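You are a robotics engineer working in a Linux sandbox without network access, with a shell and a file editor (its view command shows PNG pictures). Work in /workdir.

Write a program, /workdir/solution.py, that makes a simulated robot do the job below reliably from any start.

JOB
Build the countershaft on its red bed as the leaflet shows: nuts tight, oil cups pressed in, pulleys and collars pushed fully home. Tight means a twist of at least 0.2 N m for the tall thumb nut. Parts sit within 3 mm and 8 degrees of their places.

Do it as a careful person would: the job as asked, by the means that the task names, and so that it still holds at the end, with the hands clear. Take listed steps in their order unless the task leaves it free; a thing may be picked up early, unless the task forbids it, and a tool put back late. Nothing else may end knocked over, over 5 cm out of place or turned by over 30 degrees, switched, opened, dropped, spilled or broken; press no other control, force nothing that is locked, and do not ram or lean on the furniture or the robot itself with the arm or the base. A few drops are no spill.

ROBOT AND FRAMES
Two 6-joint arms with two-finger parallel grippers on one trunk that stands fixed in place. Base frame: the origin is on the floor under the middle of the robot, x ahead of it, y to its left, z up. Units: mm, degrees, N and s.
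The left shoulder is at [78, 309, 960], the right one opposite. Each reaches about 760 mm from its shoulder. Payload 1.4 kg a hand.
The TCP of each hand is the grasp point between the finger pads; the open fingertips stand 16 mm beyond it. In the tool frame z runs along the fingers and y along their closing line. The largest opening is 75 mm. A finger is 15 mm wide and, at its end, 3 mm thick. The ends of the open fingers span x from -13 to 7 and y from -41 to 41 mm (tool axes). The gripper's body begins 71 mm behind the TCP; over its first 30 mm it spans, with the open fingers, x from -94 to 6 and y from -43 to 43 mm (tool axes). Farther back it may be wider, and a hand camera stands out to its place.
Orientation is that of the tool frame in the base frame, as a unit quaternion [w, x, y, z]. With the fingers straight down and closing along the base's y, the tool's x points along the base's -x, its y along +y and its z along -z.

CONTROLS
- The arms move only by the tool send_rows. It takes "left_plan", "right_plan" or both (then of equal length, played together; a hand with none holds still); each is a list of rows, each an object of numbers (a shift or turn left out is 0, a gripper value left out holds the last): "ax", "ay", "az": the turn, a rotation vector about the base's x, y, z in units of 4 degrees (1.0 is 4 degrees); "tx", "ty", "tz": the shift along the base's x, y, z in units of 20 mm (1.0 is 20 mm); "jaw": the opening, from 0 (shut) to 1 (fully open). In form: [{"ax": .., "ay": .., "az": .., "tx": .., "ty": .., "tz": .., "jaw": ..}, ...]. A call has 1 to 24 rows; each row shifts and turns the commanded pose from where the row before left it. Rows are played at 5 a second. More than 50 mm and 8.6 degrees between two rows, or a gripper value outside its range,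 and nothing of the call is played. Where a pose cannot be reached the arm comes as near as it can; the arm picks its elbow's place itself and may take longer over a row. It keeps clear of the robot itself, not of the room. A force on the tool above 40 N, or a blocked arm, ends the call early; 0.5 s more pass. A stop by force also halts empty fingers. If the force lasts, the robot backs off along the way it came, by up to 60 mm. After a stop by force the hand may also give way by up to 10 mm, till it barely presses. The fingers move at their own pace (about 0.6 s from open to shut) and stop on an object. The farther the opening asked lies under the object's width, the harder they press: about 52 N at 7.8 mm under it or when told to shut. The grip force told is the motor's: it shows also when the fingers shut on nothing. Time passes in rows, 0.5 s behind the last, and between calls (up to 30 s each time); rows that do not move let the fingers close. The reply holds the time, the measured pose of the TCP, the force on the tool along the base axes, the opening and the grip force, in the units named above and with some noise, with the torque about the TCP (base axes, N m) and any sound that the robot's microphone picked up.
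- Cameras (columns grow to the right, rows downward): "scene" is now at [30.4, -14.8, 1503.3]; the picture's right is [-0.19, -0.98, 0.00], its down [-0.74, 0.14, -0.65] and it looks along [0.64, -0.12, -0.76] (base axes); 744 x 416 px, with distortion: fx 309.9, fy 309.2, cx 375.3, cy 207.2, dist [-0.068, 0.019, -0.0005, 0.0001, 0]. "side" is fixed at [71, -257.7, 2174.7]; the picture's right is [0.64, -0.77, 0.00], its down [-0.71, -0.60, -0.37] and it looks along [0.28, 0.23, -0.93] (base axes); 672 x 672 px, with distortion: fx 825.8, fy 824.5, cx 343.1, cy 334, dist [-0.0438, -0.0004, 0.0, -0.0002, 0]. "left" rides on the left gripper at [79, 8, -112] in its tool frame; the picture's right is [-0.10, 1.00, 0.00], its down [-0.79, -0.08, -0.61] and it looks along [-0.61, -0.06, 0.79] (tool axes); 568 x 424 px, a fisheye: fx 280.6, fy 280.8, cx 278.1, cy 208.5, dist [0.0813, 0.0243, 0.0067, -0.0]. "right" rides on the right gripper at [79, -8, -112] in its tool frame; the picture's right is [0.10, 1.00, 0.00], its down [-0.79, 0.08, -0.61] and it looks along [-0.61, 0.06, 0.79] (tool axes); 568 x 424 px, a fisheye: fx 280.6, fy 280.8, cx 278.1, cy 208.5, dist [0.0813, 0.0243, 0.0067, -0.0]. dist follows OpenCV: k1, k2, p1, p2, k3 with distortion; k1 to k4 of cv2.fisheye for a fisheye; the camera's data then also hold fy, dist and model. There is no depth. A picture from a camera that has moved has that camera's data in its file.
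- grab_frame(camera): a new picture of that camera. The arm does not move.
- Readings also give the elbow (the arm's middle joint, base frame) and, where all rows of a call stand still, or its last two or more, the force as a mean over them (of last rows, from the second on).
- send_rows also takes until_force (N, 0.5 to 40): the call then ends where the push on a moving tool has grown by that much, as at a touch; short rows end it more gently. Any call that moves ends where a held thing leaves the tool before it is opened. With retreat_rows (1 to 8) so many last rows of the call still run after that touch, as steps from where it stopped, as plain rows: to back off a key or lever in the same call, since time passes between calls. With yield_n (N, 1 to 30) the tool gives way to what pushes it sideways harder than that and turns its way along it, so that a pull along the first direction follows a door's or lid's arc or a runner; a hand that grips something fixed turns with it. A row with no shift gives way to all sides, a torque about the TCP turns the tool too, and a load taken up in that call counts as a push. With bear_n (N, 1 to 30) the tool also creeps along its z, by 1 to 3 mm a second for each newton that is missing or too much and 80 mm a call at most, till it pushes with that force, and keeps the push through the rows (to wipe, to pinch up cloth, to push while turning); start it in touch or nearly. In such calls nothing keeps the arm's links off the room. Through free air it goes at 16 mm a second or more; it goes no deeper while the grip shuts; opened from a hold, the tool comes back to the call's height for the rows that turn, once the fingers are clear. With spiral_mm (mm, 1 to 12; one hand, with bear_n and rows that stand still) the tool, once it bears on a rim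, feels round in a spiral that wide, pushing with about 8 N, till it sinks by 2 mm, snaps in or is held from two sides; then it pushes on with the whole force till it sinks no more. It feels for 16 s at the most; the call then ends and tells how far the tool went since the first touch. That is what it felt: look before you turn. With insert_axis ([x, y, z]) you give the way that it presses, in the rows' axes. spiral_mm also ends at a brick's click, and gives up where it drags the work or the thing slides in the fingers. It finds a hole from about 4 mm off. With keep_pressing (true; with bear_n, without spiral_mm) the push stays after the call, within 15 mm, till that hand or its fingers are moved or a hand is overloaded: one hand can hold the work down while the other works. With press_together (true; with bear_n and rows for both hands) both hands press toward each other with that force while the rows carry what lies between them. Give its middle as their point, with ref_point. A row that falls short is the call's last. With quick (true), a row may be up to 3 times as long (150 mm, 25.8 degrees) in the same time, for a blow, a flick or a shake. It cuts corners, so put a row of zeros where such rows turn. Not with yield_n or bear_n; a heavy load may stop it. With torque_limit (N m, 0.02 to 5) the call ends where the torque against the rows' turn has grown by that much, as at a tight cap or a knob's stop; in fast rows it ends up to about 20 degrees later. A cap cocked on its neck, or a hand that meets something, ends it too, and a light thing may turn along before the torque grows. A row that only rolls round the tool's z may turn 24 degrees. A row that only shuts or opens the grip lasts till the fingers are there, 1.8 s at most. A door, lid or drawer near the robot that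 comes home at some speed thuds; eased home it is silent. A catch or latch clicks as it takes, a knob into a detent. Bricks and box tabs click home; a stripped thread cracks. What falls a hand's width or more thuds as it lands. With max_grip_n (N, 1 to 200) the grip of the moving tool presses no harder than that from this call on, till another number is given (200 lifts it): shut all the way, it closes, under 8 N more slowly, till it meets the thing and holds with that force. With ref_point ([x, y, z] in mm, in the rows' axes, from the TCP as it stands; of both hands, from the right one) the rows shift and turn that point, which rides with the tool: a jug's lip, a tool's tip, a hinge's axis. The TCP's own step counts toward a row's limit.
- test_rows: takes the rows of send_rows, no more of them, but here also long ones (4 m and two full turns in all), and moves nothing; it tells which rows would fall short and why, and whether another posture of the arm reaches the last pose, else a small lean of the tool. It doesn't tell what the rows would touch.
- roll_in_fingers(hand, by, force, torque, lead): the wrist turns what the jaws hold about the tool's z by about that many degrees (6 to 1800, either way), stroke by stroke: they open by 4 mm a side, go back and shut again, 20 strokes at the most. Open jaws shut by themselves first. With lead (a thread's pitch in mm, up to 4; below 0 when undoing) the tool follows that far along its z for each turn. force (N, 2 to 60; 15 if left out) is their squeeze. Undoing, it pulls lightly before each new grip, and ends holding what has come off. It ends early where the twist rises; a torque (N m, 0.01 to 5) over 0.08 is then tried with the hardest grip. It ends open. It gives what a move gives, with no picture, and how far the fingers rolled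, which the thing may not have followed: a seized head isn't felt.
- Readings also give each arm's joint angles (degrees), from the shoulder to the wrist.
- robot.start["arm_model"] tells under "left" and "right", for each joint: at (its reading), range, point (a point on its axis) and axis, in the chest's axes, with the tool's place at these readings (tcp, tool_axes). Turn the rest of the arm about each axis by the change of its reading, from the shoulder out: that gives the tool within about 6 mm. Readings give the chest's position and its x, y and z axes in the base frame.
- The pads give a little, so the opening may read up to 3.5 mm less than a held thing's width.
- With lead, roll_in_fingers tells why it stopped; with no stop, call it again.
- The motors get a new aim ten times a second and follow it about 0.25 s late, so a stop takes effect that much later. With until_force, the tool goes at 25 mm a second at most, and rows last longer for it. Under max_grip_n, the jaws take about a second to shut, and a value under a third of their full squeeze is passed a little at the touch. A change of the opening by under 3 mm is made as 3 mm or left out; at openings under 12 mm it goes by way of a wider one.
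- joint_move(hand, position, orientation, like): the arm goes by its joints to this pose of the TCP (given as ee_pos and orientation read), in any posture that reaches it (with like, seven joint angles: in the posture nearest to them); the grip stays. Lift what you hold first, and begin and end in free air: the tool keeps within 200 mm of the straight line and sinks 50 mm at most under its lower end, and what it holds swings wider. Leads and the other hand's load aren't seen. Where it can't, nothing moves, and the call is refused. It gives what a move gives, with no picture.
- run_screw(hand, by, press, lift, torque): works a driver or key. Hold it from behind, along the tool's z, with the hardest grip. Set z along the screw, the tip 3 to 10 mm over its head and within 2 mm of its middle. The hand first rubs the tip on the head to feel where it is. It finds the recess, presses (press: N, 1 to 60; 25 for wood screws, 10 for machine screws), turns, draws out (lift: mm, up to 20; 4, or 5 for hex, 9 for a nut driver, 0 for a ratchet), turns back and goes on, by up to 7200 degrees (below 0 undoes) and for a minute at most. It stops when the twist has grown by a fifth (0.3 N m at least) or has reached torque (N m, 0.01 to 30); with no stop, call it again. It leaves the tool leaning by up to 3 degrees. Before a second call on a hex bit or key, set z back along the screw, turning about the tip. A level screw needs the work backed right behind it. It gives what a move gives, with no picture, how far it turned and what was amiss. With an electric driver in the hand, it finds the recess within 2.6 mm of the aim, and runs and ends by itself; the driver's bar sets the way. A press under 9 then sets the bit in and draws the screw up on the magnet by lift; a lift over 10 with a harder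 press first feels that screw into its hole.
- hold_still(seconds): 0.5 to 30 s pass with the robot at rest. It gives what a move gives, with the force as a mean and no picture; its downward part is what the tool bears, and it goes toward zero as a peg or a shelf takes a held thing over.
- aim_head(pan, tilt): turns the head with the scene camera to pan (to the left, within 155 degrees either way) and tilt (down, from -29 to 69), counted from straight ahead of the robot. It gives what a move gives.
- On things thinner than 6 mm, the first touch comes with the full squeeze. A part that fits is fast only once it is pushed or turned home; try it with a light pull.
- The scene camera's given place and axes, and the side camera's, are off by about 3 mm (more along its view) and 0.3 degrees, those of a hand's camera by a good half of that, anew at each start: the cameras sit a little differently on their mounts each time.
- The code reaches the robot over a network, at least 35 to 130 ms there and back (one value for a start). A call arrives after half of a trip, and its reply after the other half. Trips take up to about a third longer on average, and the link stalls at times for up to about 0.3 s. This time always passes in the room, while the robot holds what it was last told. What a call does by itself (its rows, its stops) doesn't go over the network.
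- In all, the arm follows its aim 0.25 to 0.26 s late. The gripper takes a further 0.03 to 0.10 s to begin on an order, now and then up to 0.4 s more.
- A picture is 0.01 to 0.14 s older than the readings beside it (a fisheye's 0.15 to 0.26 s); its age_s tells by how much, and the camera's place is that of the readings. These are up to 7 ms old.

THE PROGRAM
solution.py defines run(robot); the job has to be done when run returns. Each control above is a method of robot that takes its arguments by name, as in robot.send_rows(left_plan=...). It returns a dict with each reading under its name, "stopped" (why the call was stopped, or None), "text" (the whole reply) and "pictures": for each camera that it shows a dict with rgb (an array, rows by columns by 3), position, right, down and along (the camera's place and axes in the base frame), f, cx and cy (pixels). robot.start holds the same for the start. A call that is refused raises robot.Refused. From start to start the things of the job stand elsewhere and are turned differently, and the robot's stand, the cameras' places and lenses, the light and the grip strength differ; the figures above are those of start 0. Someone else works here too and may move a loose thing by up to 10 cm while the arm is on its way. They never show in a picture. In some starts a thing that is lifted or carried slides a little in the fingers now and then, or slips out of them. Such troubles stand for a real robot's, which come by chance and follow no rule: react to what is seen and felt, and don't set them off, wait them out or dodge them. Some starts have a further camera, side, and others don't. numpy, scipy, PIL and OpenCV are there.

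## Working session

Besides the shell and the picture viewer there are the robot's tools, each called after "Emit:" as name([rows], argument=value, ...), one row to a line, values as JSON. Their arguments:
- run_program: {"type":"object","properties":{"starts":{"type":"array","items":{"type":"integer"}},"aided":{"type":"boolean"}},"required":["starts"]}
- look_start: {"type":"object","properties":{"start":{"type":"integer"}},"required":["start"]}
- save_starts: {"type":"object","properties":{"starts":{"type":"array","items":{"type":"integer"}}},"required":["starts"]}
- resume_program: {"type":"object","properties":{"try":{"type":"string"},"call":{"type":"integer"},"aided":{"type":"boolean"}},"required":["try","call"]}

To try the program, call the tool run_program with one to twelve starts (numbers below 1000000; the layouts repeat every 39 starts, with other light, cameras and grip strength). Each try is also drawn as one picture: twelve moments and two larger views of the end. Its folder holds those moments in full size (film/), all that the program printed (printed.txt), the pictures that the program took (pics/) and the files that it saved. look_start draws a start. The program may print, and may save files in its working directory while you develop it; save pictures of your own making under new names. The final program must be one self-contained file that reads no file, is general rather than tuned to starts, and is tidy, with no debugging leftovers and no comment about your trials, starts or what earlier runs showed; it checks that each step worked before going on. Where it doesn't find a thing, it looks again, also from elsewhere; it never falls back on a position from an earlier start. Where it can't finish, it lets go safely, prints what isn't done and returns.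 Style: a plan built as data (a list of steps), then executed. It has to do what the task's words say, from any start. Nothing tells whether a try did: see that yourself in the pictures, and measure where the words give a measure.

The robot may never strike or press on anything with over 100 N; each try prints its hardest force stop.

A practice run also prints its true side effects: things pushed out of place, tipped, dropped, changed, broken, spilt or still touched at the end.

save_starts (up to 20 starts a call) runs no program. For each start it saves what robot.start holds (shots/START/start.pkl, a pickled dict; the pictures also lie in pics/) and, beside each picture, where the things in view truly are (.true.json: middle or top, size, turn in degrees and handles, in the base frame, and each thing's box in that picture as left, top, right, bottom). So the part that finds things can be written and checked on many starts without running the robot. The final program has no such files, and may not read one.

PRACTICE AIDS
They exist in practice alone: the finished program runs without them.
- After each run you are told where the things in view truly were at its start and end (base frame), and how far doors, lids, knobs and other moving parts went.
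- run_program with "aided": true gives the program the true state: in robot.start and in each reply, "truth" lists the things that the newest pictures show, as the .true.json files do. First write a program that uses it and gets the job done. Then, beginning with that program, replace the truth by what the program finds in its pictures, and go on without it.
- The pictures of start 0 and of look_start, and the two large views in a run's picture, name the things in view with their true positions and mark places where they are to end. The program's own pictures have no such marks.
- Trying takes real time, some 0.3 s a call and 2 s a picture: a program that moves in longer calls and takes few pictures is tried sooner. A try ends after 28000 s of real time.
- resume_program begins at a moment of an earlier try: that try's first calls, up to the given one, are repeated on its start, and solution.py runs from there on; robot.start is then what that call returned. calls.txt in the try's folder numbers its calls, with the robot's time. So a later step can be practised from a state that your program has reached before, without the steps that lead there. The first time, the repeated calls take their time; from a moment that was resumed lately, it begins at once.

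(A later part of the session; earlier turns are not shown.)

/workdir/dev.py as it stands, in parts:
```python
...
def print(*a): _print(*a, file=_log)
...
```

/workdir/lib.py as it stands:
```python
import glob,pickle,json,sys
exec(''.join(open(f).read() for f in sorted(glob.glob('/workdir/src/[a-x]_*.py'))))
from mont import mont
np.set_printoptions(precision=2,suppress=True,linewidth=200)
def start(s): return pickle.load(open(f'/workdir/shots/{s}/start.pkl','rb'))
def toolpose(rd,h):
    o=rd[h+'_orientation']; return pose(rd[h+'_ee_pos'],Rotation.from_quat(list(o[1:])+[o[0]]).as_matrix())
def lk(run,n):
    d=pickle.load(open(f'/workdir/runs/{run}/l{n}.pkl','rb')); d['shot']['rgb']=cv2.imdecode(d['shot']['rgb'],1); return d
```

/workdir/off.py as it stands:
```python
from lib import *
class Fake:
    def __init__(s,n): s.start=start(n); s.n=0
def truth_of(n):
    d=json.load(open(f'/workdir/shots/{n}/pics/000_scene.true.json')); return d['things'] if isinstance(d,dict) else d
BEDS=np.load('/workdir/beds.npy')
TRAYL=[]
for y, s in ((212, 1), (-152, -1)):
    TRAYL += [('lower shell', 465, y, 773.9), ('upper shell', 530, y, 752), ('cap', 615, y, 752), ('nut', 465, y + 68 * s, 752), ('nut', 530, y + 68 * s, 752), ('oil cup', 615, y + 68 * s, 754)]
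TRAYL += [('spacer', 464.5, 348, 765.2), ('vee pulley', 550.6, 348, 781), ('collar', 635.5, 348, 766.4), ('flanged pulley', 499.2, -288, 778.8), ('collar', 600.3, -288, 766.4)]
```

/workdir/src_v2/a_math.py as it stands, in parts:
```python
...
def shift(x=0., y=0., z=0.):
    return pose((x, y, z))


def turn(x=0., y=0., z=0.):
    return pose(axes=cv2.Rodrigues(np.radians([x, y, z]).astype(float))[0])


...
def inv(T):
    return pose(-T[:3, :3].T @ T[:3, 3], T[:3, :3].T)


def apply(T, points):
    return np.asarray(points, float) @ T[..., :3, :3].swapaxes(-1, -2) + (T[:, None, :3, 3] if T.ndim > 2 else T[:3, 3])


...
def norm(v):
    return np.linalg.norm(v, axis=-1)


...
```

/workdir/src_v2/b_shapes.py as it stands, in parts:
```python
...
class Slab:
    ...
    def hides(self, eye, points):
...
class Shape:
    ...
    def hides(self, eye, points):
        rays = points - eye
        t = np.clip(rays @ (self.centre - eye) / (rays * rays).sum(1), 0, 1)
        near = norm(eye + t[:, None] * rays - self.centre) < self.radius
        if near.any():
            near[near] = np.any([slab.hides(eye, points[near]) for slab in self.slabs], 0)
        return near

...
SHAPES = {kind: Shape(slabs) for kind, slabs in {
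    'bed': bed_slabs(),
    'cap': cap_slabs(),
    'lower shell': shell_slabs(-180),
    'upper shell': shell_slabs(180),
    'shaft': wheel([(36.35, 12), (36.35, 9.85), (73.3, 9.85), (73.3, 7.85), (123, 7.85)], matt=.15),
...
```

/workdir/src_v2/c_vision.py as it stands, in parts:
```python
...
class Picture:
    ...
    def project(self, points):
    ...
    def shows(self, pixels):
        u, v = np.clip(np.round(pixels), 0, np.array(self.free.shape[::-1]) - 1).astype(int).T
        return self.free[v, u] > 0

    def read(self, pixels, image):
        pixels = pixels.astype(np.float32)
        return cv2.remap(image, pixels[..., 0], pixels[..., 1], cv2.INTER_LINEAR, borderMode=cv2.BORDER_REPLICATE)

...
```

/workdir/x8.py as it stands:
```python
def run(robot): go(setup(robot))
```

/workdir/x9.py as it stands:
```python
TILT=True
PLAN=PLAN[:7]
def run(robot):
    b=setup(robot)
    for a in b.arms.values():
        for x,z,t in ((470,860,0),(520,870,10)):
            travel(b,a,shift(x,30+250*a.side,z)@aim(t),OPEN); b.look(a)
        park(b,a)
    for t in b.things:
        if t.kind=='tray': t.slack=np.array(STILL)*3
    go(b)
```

View /workdir/v/m.jpg

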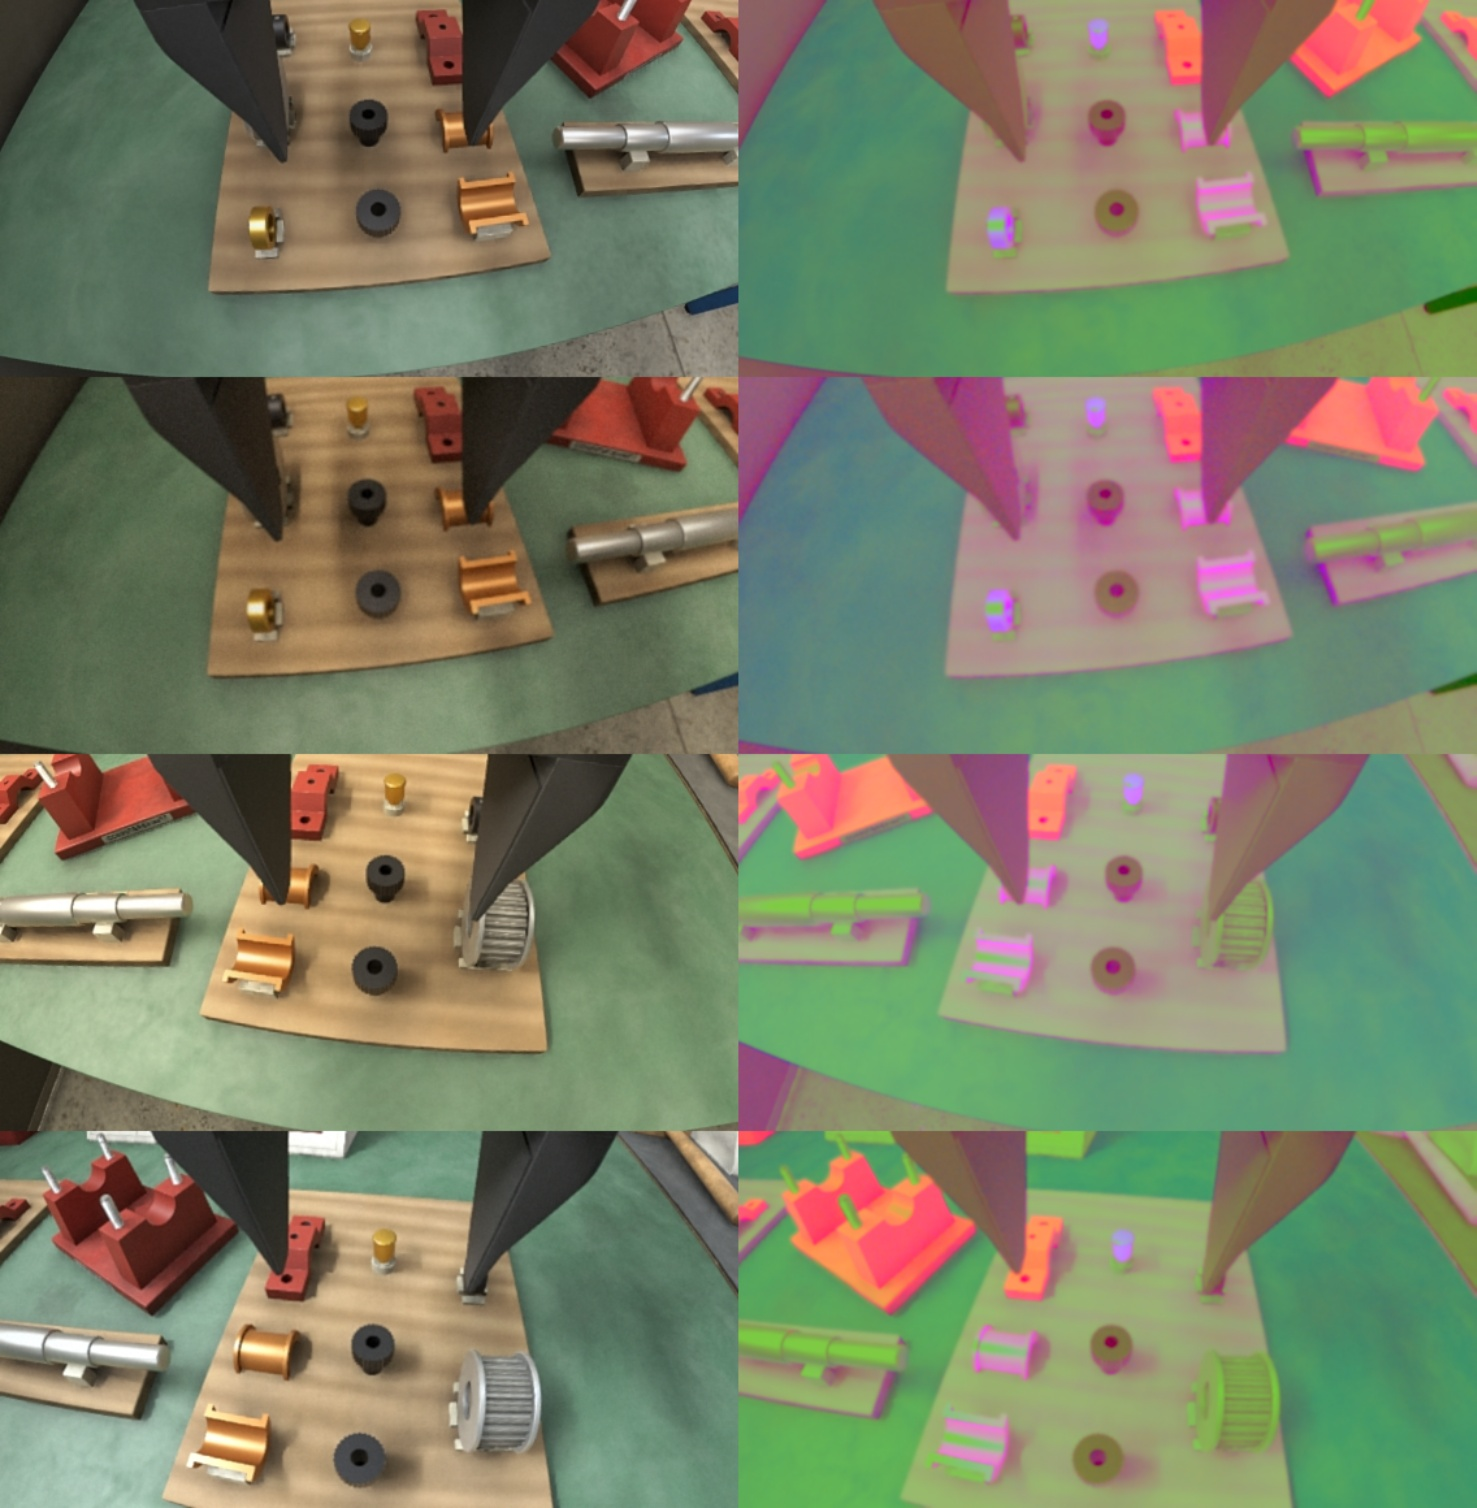

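```bash
cd /workdir; cat > t.py <<'E'
from off import *
MAT={'bed':'red','cap':'red','lower shell':'bronze','upper shell':'bronze','shaft':'silver','nut':'black','collar':'black','oil cup':'brass','spacer':'brass','vee pulley':'silver','flanged pulley':'silver','tray':'wood','rest':'wood'}
def feats(p):
    r,g,b=np.log(cv2.GaussianBlur(p.rgb.astype(np.float32),(0,0),.8)+8).transpose(2,0,1)
    return np.dstack([r-g,g-b,(r+g+b)/3])
G=np.array([(x,y,740) for x in range(400,800,15) for y in range(-450,500,15)],float)
def stats(p,things,S,far=350):
    F=feats(p); c=inv(p.T); px=p.project(apply(c,G)); ok=p.shows(px); f=p.read(px[ok][None],F)[0]
    if ok.sum()<200: return
    ref=np.median(f[f[:,0]<=np.percentile(f[:,0],35)],0); F=F-ref
    def vis(pts,me):
        ok=p.shows(p.project(apply(c,pts)))&(norm(pts-p.T[:3,3])<far)
        for k,T in things:
            if T is not me: ok&=~SHAPES[k].hides(apply(inv(T),p.T[:3,3]),apply(inv(T),pts))
        return pts[ok]
    def add(m,pts):
        if len(pts): S.setdefault(m,[]).append(p.read(p.project(apply(c,pts))[None],F)[0])
    add('green',vis(G[::7],None))
    for k,T in things:
        low,cells=SHAPES[k].field; sol=np.argwhere(ndimage.binary_erosion(cells==0)) if k not in E else E[k]; E[k]=sol
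        add(MAT[k],vis(apply(T,low+sol[np.random.choice(len(sol),50)]),T))
E={}
def show(name,S):
    print(name)
    for m in sorted(S):
        a=np.vstack(S[m]); q=np.percentile(a,[10,50,90],0); print('  %-7s'%m,len(a),'med',q[1],'lo',q[0],'hi',q[2])
ALL={}
for run in ('028_start2','029_start1','029_start7','029_start22','029_start25'):
    S={}
    for n in ((1,3,4,6) if '028' in run else (1,3,4,6,7,8,9,10)):
        d=lk(run,n); p=Picture(d['shot']); p.T=d['after']@d['mount']; p.free[165:]=0
        stats(p,[(k,T) for k,T,s in d['things']],S)
    show(run,S)
    for m in S: ALL.setdefault(m,[]).extend(S[m])
show('all',ALL)
S={}
for n in range(0,40):
    p=Picture(start(n)['pictures']['scene']); x,y,w=BEDS[n%39]
    stats(p,[('bed',shift(x,y,740)@turn(z=w)),('tray',shift(570,280,740))],S,2000)
show('scene',S)
E
python3 t.py
```

```text
028_start2
  black   284 med [ 0.29 -0.11 -0.79] lo [ 0.24 -0.19 -1.32] hi [ 0.38  0.06 -0.48]
  brass   200 med [ 0.55  0.69 -0.28] lo [ 0.43  0.46 -0.44] hi [0.62 0.85 0.15]
  bronze  200 med [ 0.62  0.39 -0.11] lo [ 0.51  0.29 -0.4 ] hi [0.68 0.49 0.29]
  green   59 med [ 0.03 -0.03  0.03] lo [ 0.01 -0.05 -0.16] hi [ 0.07 -0.01  0.22]
  red     242 med [ 1.   -0.04 -0.18] lo [ 0.89 -0.08 -0.87] hi [ 1.06  0.04 -0.04]
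  silver  231 med [ 0.25 -0.1   0.02] lo [ 0.21 -0.18 -0.21] hi [0.38 0.06 0.63]
  wood    114 med [0.39 0.07 0.16] lo [ 0.36  0.04 -0.4 ] hi [0.42 0.1  0.3 ]
029_start1
  black   561 med [ 0.26 -0.15 -0.69] lo [ 0.24 -0.18 -1.24] hi [ 0.36  0.   -0.28]
  brass   300 med [ 0.5   0.64 -0.28] lo [ 0.41  0.42 -0.48] hi [0.61 0.82 0.19]
  bronze  458 med [ 0.64  0.39 -0.11] lo [ 0.46  0.26 -0.41] hi [0.74 0.51 0.43]
  green   152 med [ 0.03 -0.01  0.03] lo [-0.02 -0.05 -0.11] hi [0.08 0.01 0.25]
  red     240 med [ 0.99 -0.05 -0.18] lo [ 0.9  -0.09 -0.83] hi [ 1.06  0.03 -0.09]
  silver  382 med [ 0.25 -0.11  0.1 ] lo [ 0.22 -0.16 -0.15] hi [ 0.35 -0.01  0.61]
  wood    260 med [0.39 0.08 0.14] lo [ 0.33  0.03 -0.24] hi [0.41 0.11 0.33]
029_start7
  black   598 med [ 0.27 -0.16 -0.6 ] lo [ 0.24 -0.19 -1.29] hi [ 0.37  0.02 -0.31]
  brass   300 med [ 0.51  0.64 -0.24] lo [ 0.39  0.34 -0.48] hi [0.62 0.82 0.36]
  bronze  528 med [ 0.62  0.37 -0.02] lo [ 0.46  0.22 -0.45] hi [0.72 0.49 0.42]
  green   154 med [ 0.03 -0.01  0.04] lo [-0.01 -0.06 -0.19] hi [0.12 0.01 0.28]
  red     233 med [ 1.   -0.05 -0.18] lo [ 0.91 -0.08 -0.84] hi [1.05 0.03 0.  ]
  silver  402 med [ 0.26 -0.11  0.1 ] lo [ 0.21 -0.15 -0.23] hi [0.38 0.05 0.62]
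  wood    264 med [0.39 0.08 0.14] lo [ 0.35  0.04 -0.44] hi [0.42 0.11 0.36]
029_start22
  black   629 med [ 0.27 -0.16 -0.66] lo [ 0.23 -0.19 -1.22] hi [ 0.37  0.03 -0.29]
  brass   296 med [ 0.51  0.64 -0.27] lo [ 0.4  0.3 -0.5] hi [0.61 0.86 0.19]
  bronze  513 med [ 0.61  0.38 -0.05] lo [ 0.42  0.18 -0.47] hi [0.72 0.53 0.48]
  green   155 med [ 0.03 -0.01  0.02] lo [-0.02 -0.06 -0.18] hi [0.1  0.01 0.24]
  red     247 med [ 0.99 -0.04 -0.2 ] lo [ 0.91 -0.07 -0.91] hi [ 1.05  0.07 -0.07]
  silver  395 med [ 0.24 -0.1   0.07] lo [ 0.2  -0.19 -0.21] hi [0.38 0.05 0.63]
  wood    257 med [0.39 0.08 0.13] lo [ 0.35  0.05 -0.22] hi [0.41 0.11 0.32]
029_start25
  black   599 med [ 0.26 -0.15 -0.66] lo [ 0.24 -0.19 -1.27] hi [ 0.36  0.03 -0.29]
  brass   293 med [ 0.51  0.64 -0.3 ] lo [ 0.4   0.36 -0.53] hi [0.61 0.87 0.17]
  bronze  491 med [ 0.6   0.37 -0.08] lo [ 0.36  0.12 -0.47] hi [0.72 0.52 0.47]
  green   157 med [ 0.03 -0.02  0.02] lo [-0.01 -0.06 -0.17] hi [0.09 0.01 0.25]
  red     253 med [ 0.99 -0.04 -0.23] lo [ 0.89 -0.08 -0.95] hi [ 1.04  0.06 -0.07]
  silver  398 med [ 0.25 -0.1   0.06] lo [ 0.2  -0.19 -0.25] hi [0.38 0.06 0.53]
  wood    253 med [0.38 0.08 0.13] lo [ 0.33  0.03 -0.34] hi [0.41 0.11 0.32]
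all
  black   2671 med [ 0.27 -0.15 -0.67] lo [ 0.24 -0.19 -1.28] hi [ 0.37  0.02 -0.3 ]
  brass   1389 med [ 0.51  0.65 -0.28] lo [ 0.41  0.37 -0.49] hi [0.61 0.84 0.2 ]
  bronze  2190 med [ 0.62  0.38 -0.06] lo [ 0.43  0.2  -0.45] hi [0.72 0.51 0.44]
  green   677 med [ 0.03 -0.02  0.03] lo [-0.01 -0.06 -0.17] hi [0.09 0.01 0.25]
  red     1215 med [ 0.99 -0.04 -0.2 ] lo [ 0.9  -0.08 -0.87] hi [ 1.05  0.04 -0.05]
  silver  1808 med [ 0.25 -0.11  0.08] lo [ 0.21 -0.17 -0.22] hi [0.38 0.05 0.61]
  wood    1148 med [0.39 0.08 0.14] lo [ 0.34  0.04 -0.31] hi [0.41 0.11 0.33]
scene
  green   7650 med [ 0.04 -0.    0.03] lo [-0.01 -0.07 -0.22] hi [0.4  0.06 0.24]
  red     2000 med [ 0.94 -0.07 -0.25] lo [ 0.63 -0.12 -0.62] hi [1.09 0.01 0.04]
  wood    2000 med [0.4  0.07 0.09] lo [ 0.35 -0.01 -0.26] hi [0.48 0.11 0.23]
```

```bash
cd /workdir; ls; wc -l src/*.py dev.py xc.py x8.py x9.py off.py; cat mk.sh; cat src/a_math.py src/b_shapes.py
```

```text
__pycache__
ba.py
ba0.pkl
ba1.pkl
ba2.pkl
ba2.py
beds.npy
crop.py
dev.py
explib.py
fing.py
geo.py
kin.py
lib.py
mk.sh
models.py
mont.py
off.py
pics
plancheck.py
r9.npy
rr.sh
runs
shots
solution.py
src
src_v1
src_v2
start0
t.py
v
vw.py
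x1.py
x2.py
x3.py
x4.py
x5.py
x6.py
x7.py
x8.py
x9.py
xc.py
  165 src/a_math.py
  187 src/b_shapes.py
  159 src/c_vision.py
  207 src/d_arm.py
   97 src/e_world.py
  100 src/f_holds.py
  133 src/g_moves.py
  169 src/h_steps.py
   63 src/j_plan.py
   78 dev.py
   25 xc.py
    1 x8.py
   11 x9.py
   10 off.py
 1405 total
#!/bin/bash
cd /workdir; cat src/[a-x]_*.py dev.py xc.py $1 > solution.py; python3 -m py_compile solution.py
"""Builds the countershaft on its bed.

Lengths are in mm, angles in degrees, forces in N. A pose is a 4 x 4 matrix. In the frame of the
bed and of every part, y runs along the shaft and z points up.
"""
import collections
import copy
import functools

import cv2
import numpy as np
from scipy import ndimage
from scipy.spatial.transform import Rotation

HANDS = ('left', 'right')


class Trouble(Exception):
    """A step did not come out as it should."""


# ---------------------------------------------------------------- poses

def pose(place=(0, 0, 0), axes=None):
    T = np.eye(4)
    T[:3, 3] = place
    if axes is not None:
        T[:3, :3] = axes
    return T


def shift(x=0., y=0., z=0.):
    return pose((x, y, z))


def turn(x=0., y=0., z=0.):
    return pose(axes=cv2.Rodrigues(np.radians([x, y, z]).astype(float))[0])


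def twist(six):
    return shift(*six[:3]) @ turn(*six[3:])


def untwist(T):
    return np.r_[T[:3, 3], Rotation.from_matrix(T[:3, :3]).as_rotvec(degrees=True)]


def inv(T):
    return pose(-T[:3, :3].T @ T[:3, 3], T[:3, :3].T)


def apply(T, points):
    return np.asarray(points, float) @ T[..., :3, :3].swapaxes(-1, -2) + (T[:, None, :3, 3] if T.ndim > 2 else T[:3, 3])


def gap(A, B):
    """The shift and turn from pose A to pose B, along the base's axes."""
    return np.r_[B[:3, 3] - A[:3, 3], untwist(B @ inv(A))[3:]]


def moved(T, six):
    return pose(T[:3, 3] + six[:3], turn(*six[3:])[:3, :3] @ T[:3, :3])


def heading(T):
    return np.degrees(np.arctan2(-T[0, 1], T[1, 1]))


def aim(tilt, yaw=0., roll=0.):
    """Tool axes: the fingers lean by tilt from straight down toward the direction yaw."""
    return turn(z=yaw) @ turn(y=180 - tilt) @ turn(z=roll)


def norm(v):
    return np.linalg.norm(v, axis=-1)


def unit(v):
    return v / (norm(v)[..., None] + 1e-12)


class Chain:
    """The joints of one arm."""
    JOINTS = [0, 1, 3, 4, 5, 6]

    def __init__(self, start, hand):
        model = start['arm_model'][hand]
        chest = pose(start['chest position'], np.transpose(start['chest axes']))
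        self.rest, self.limits, axes, points = (
            np.array(model[key], float)[self.JOINTS] for key in ('at', 'range', 'axis', 'point'))
        self.axes = unit(axes @ chest[:3, :3].T)
        self.points = apply(chest, points)
        self.tool = chest @ pose(model['tcp'], Rotation.from_matrix(np.transpose(model['tool_axes'])).as_matrix())

    def bent(self, flaws):
        """This chain with its joints' zeros, its base's place and turn, and its tool's place off by flaws."""
        other, base = copy.copy(self), shift(*self.points[0]) @ twist(flaws[6:12]) @ shift(*-self.points[0])
        other.rest, other.tool = self.rest - flaws[:6], base @ self.tool @ shift(*flaws[12:])
        other.axes, other.points = self.axes @ base[:3, :3].T, apply(base, self.points)
        return other

    def rates(self, q):
        """The tool's shift and turn for a unit of each flaw."""
        T, J = self.forward(q)
        base = np.eye(6)
        base[:3, 3:] = np.radians(np.cross(np.eye(3), T[:3, 3] - self.points[0])).T
        return np.hstack([J, base, np.eye(6, 3) @ T[:3, :3]])

    def forward(self, q):
        """The tool's pose, and its shift and turn for a degree of each joint."""
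        T, axes, points = np.eye(4), np.empty((6, 3)), np.empty((6, 3))
        for k in range(6):
            axes[k], points[k] = T[:3, :3] @ self.axes[k], apply(T, self.points[k])
            R = cv2.Rodrigues(self.axes[k] * np.radians(q[k] - self.rest[k]))[0]
            T = T @ pose(self.points[k] - R @ self.points[k], R)
        T = T @ self.tool
        return T, np.vstack([np.radians(np.cross(axes, T[:3, 3] - points)).T, axes.T])

    def at(self, q):
        return self.forward(q)[0]

    def angles(self, goals):
        """Joint angles for an array of poses, to about a degree. Out of reach, the elbow's is 0."""
        mirror = np.where([1, 0, 0, 0, 1, 1], -np.sign(self.axes[0, 2]), 1)
        down, side, _, _, fore, roll = self.axes * mirror[:, None]
        base = inv(pose(self.points[0], np.c_[np.cross(down, side), side, -down]))
        wrist = self.points[5] + roll * ((self.points[4] - self.points[5]) @ roll)
        shoulder, *links = np.diff(apply(base, [*self.points[:4], wrist]) @ [1, 0, 1j])
        before, after = np.c_[fore, side, np.cross(fore, side)], np.c_[fore, np.cross(roll, fore), roll]
        change = base @ goals.reshape(-1, 4, 4) @ inv(self.tool)
        x, y, z = (change @ [*wrist, 1]).T[:3]
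        yaw = np.arctan2(y, x)
        R = (base[:3, :3] @ before).T @ Rotation.from_euler('z', -yaw[:, None]).as_matrix() @ change[:, :3, :3] @ after
        pitch, swing = np.arctan2(R[:, 0, 2], R[:, 2, 2]), np.arcsin(side @ roll) - np.arcsin(R[:, 1, 2].clip(-1, 1))
        span = np.hypot(x, y) + 1j * z - links[2] * np.exp(-1j * pitch) - shoulder
        upper, lower, far = abs(links[0]), abs(links[1]), np.abs(span)
        arm = upper * span / far * np.exp(1j * np.arccos(((upper ** 2 + far ** 2 - lower ** 2) / (2 * upper * far)).clip(-1, 1)))
        first, second = np.angle(links[0] / arm), np.angle(links[1] / (span - arm))
        turns = [-yaw, first, second - first, pitch - second, swing, np.arctan2(R[:, 1, 0], R[:, 1, 1])]
        q = self.rest + mirror * np.degrees(turns).T
        middle = self.limits.mean(1)
        return ((q - middle + 180) % 360 - 180 + middle).reshape(*goals.shape[:-2], 6)

    def solve(self, goal, q=None):
        """Exact joint angles for a pose, or None."""
        q = self.angles(goal) if q is None else np.array(q, float)
        for _ in range(40):
            T, J = self.forward(q)
            miss = gap(T, goal)
            if np.abs(miss).max() < .005:
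                return q
            step = np.linalg.solve(J.T @ J + .002 * np.eye(6), J.T @ miss)
            q += step * min(1, 20 / np.abs(step).max())
            q[2] = max(q[2], 2)
        return None

    def room(self, q):
        """How far the nearest joint is from its end."""
        return np.minimum(q - self.limits[:, 0], self.limits[:, 1] - q).min(-1)

    def ease(self, goals):
        """How well poses are reached: 0 if with room to spare, less if barely, -99 if not."""
        q = self.angles(goals)
        spare = np.minimum(self.room(q) - 14, (q[..., 2] - 50) * .4)
        return np.where(spare > -10, np.minimum(spare, 0) / 3, -99)


# ---------------------------------------------------------------- shapes of the parts

def arc(r, start, end, count, centre=(0, 0)):
    a = np.radians(np.linspace(start, end, count))
    return np.c_[r * np.cos(a), r * np.sin(a)] + centre


def circle(r, centre=(0, 0)):
    return arc(r * 1.0015, 0, 360, 41, centre)[:-1]


class Slab:
    """An outline with holes, drawn out along y or z. Shading counts by `matt` for its edges."""

    def __init__(self, axis, low, high, outline, holes=(), top=None, rims=(True, True), matt=1.):
        self.order = [0, 1, 2] if axis == 'z' else [0, 2, 1]
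        self.low, self.high, self.rims, self.matt = low, high, rims, matt
        self.loops, corners, inner = [], [], []
        for k, lower in enumerate([outline, *holes]):
            lower = np.asarray(lower, float)
            upper = lower if top is None or k else top
            after = np.roll(lower, -1, 0)
            if ((lower[:, 0] * after[:, 1] - lower[:, 1] * after[:, 0]).sum() > 0) != (k == 0):
                lower, upper = lower[::-1], upper[::-1]
            self.loops.append(lower)
            corners.append(np.c_[np.vstack([lower, upper]), np.repeat([low, high], len(lower))][:, self.order])
            mid = (lower + upper) / 2 if high - low > 2.5 else min(lower, upper, key=lambda a: np.ptp(a[:, 0]))
            out = unit(np.roll(mid, -1, 0) - mid)[:, ::-1] * [1, -1]
            both = out + np.roll(out, 1, 0)
            inner.append(mid - .15 * both / np.maximum((both * out).sum(1), .3)[:, None])
        self.corners = np.vstack(corners)
        self.starts = np.vstack(inner)
        self.sides = np.vstack([np.roll(loop, -1, 0) - loop for loop in inner])
        self.box = np.r_[self.starts.min(0), low + .12], np.r_[self.starts.max(0), high - .12]

    def faces(self, T):
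        """The corners of those outer faces that are not upright at the pose T."""
        lower, upper = apply(T, self.corners[:2 * len(self.loops[0])]).reshape(2, -1, 3)
        lean = abs(T[2, self.order.index(2)])
        sides = np.stack([lower, upper, np.roll(upper, -1, 0), np.roll(lower, -1, 0)], 1)
        return [lower, upper] * int(lean > .2) + list(sides) * int(lean < .98)

    def hides(self, eye, points):
        eye = eye[self.order]
        rays = points[:, self.order] - eye
        rays[np.abs(rays) < 1e-9] = 1e-9
        a, b = (self.box[0] - eye) / rays, (self.box[1] - eye) / rays
        enter, leave = np.maximum(np.minimum(a, b), 0), np.minimum(np.maximum(a, b), 1)
        hidden = enter.max(1) < leave.min(1)
        if hidden.any():
            ray, w, side = rays[hidden], self.starts - eye[:2], self.sides
            cross = ray[:, :1] * side[:, 1] - ray[:, 1:2] * side[:, 0] + 1e-12
            t = (w[:, 0] * side[:, 1] - w[:, 1] * side[:, 0]) / cross
            u = (w[:, 0] * ray[:, 1:2] - w[:, 1] * ray[:, :1]) / cross
            hit = (u >= 0) & (u < 1) & (t > enter[hidden, 2:])
            hidden[hidden] = (hit & (t < leave[hidden, 2:])).any(1) | (hit.sum(1) % 2 == 1)
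        return hidden


class Shape:
    """A solid made of slabs, with the edges that a camera would see."""

    def __init__(self, slabs):
        self.slabs = slabs
        self.corners = np.vstack([s.corners for s in slabs])
        self.matt = np.concatenate([np.full(len(s.corners), s.matt) for s in slabs])
        sharp, smooth, first = [], [], 0
        for slab in slabs:
            for k, loop in enumerate(slab.loops):
                n = len(loop)
                here = first + np.arange(n)
                after, before = np.roll(here, -1), np.roll(here, 1)
                along = unit(np.roll(loop, -1, 0) - loop)
                soft = (along * np.roll(along, 1, 0)).sum(1) > .95
                for end, level in enumerate((slab.low, slab.high)):
                    goes_on = k and any(len(s.loops) > 1 and (s.high, s.low)[end] == level for s in slabs)
                    if slab.rims[end] and not goes_on:
                        sharp += zip(here + end * n, after + end * n)
                sharp += zip(here[~soft], here[~soft] + n)
                if k == 0:
                    smooth += zip(here[soft], here[soft] + n, before[soft], after[soft])
                first += 2 * n
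        once = {tuple(np.round((self.corners[a] + self.corners[b]) * 10)): (a, b) for a, b in sharp}
        self.sharp = np.array(list(once.values()))
        self.smooth = np.array(smooth, int).reshape(-1, 4)
        self.centre = (self.corners.min(0) + self.corners.max(0)) / 2
        self.radius = norm(self.corners - self.centre).max()

    def edges(self, eye):
        a, b, before, after = (self.corners[self.smooth[:, k]] for k in range(4))
        across = np.cross(b - a, eye - a)
        grazed = ((before - a) * across).sum(1) * ((after - a) * across).sum(1) > 0
        return np.vstack([self.sharp, self.smooth[grazed, :2]])

    def hides(self, eye, points):
        rays = points - eye
        t = np.clip(rays @ (self.centre - eye) / (rays * rays).sum(1), 0, 1)
        near = norm(eye + t[:, None] * rays - self.centre) < self.radius
        if near.any():
            near[near] = np.any([slab.hides(eye, points[near]) for slab in self.slabs], 0)
        return near

    def field(self):
        """The corner of a grid of 1 mm round the solid, and the distance to the solid in each cell."""
        low = np.floor(self.corners.min(0)) - 16
        empty = np.ones(np.ptp(self.corners, axis=0).astype(int) + 34, bool)
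        for slab in self.slabs:
            cells, corner = empty.transpose(slab.order), low[slab.order]
            cut = np.zeros(cells.shape[1::-1], np.uint8)
            cv2.fillPoly(cut, [np.round(loop - corner[:2]).astype(np.int32) for loop in slab.loops], 1)
            cells[cut.T > 0, round(slab.low - corner[2]):round(slab.high - corner[2]) + 1] = False
        return low, ndimage.distance_transform_edt(empty).astype(np.float32)

    def distance(self, points):
        low, cells = self.field
        index = np.clip(points - low + .5, 0, np.array(cells.shape) - 1).astype(int)
        return cells[index[..., 0], index[..., 1], index[..., 2]]


def block(x0, x1, y0, y1, top):
    return Slab('z', 0, top, [(x0, y0), (x1, y0), (x1, y1), (x0, y1)])


def lathe(axis, profile, bore=None, centre=(0, 0), **looks):
    holes = [circle(bore, centre)] if bore else []
    return [Slab(axis, h0, h1, circle(r0, centre), holes, circle(r1, centre), **looks)
            for (h0, r0), (h1, r1) in zip(profile, profile[1:]) if h1 > h0]


def wheel(half_profile, bore=None, **looks):
    return lathe('y', [(-h, r) for h, r in half_profile[::-1]] + half_profile, bore, **looks)


BENCH, TRAY_TOP = 740., 752.
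PEDESTAL, AXIS, STUD, STUD_TOP = 55., 66., 30., 92.
EAR, CAP_TOP, NUT_TOP, CUP_TOP = 12., 26., 29.1, 31.
SHOULDER, SHAFT_END = 73.4, 124.


def bed_slabs():
    side = np.vstack([[(-45.9, 15.5), (45.9, 15.5), (41.25, 65.9)], arc(14.2, 0, -180, 17, (0, 65.9)), [(-41.25, 65.9)]])
    slabs = [block(-54.4, 54.4, -84.7, 84.7, 15.5)]
    for y in (-PEDESTAL, PEDESTAL):
        slabs.append(Slab('y', y - 13.95, y + 13.95, side))
        for x in (-STUD, STUD):
            slabs += lathe('z', [(AXIS, 3.7), (91.2, 3.7)], centre=(x, y), rims=(True, False), matt=.12)
            slabs += lathe('z', [(91.2, 3), (91.9, 3)], centre=(x, y), rims=(False, True))
    return slabs


def cap_slabs():
    right = [(41, 0), (41, EAR), (20.5, EAR), (13.25, 25.9)]
    side = np.vstack([right, [(-x, z) for x, z in right[::-1]], arc(14.4, 180, 0, 17)])
    holes = [(-STUD, EAR, 4.4), (STUD, EAR, 4.4), (0, 25.9, 3.15)]
    return [Slab('y', -13.95, 13.95, side)] + [
        Slab('z', z - .01, z, circle(r, (x, 0)), rims=(False, True)) for x, z, r in holes]


def shell_slabs(sweep):
    def half(outer, inner):
        return np.vstack([arc(outer, 0, sweep, 19), arc(inner, sweep, 0, 19)])
    return [Slab('y', -17.4, -14.55, half(17.5, 10.2), rims=(True, False)),
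            Slab('y', -14.55, 14.55, half(13.9, 10.2), rims=(False, False), matt=.5),
            Slab('y', 14.55, 17.4, half(17.5, 10.2), rims=(False, True))] + [
        Slab('y', y - .005, y + .005, half(17.5, 13.9), rims=(True, False)) for y in (-14.55, 14.55)]


SHAPES = {kind: Shape(slabs) for kind, slabs in {
    'bed': bed_slabs(),
    'cap': cap_slabs(),
    'lower shell': shell_slabs(-180),
    'upper shell': shell_slabs(180),
    'shaft': wheel([(36.35, 12), (36.35, 9.85), (73.3, 9.85), (73.3, 7.85), (123, 7.85)], matt=.15),
    'nut': lathe('z', [(0, 7.2), (17.1, 7.2), (17.1, 12.3), (NUT_TOP, 12.3)], 4.3),
    'oil cup': lathe('z', [(0, 3), (10, 3), (10, 5.5), (13.2, 5.5), (13.2, 7.9), (28, 7.9), (28, 8.45), (30.6, 8.45)], matt=.3),
    'spacer': wheel([(4.7, 12.95)], 8.1),
    'collar': wheel([(6, 15.2)], 8.2),
    'vee pulley': wheel([(3.15, 19.25), (6.45, 28.75), (9.75, 28.75)], 8.3),
    'flanged pulley': wheel([(12.2, 21.7), (12.2, 26.65), (14.7, 26.65)], 10),
    'chocks': [block(-15, 15, -9, 9, 4)],
    'tray': [block(-139.65, 139.65, -104.55, 104.55, 11.5)],
    'rest': [block(-29.6, 29.6, -99.55, 99.55, 11.4)] + [
        block(4.6 * a, 15.8 * a, 50.3 * b, 62.9 * b, 26.6) for a in (-1, 1) for b in (-1, 1)],
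}.items()}
```

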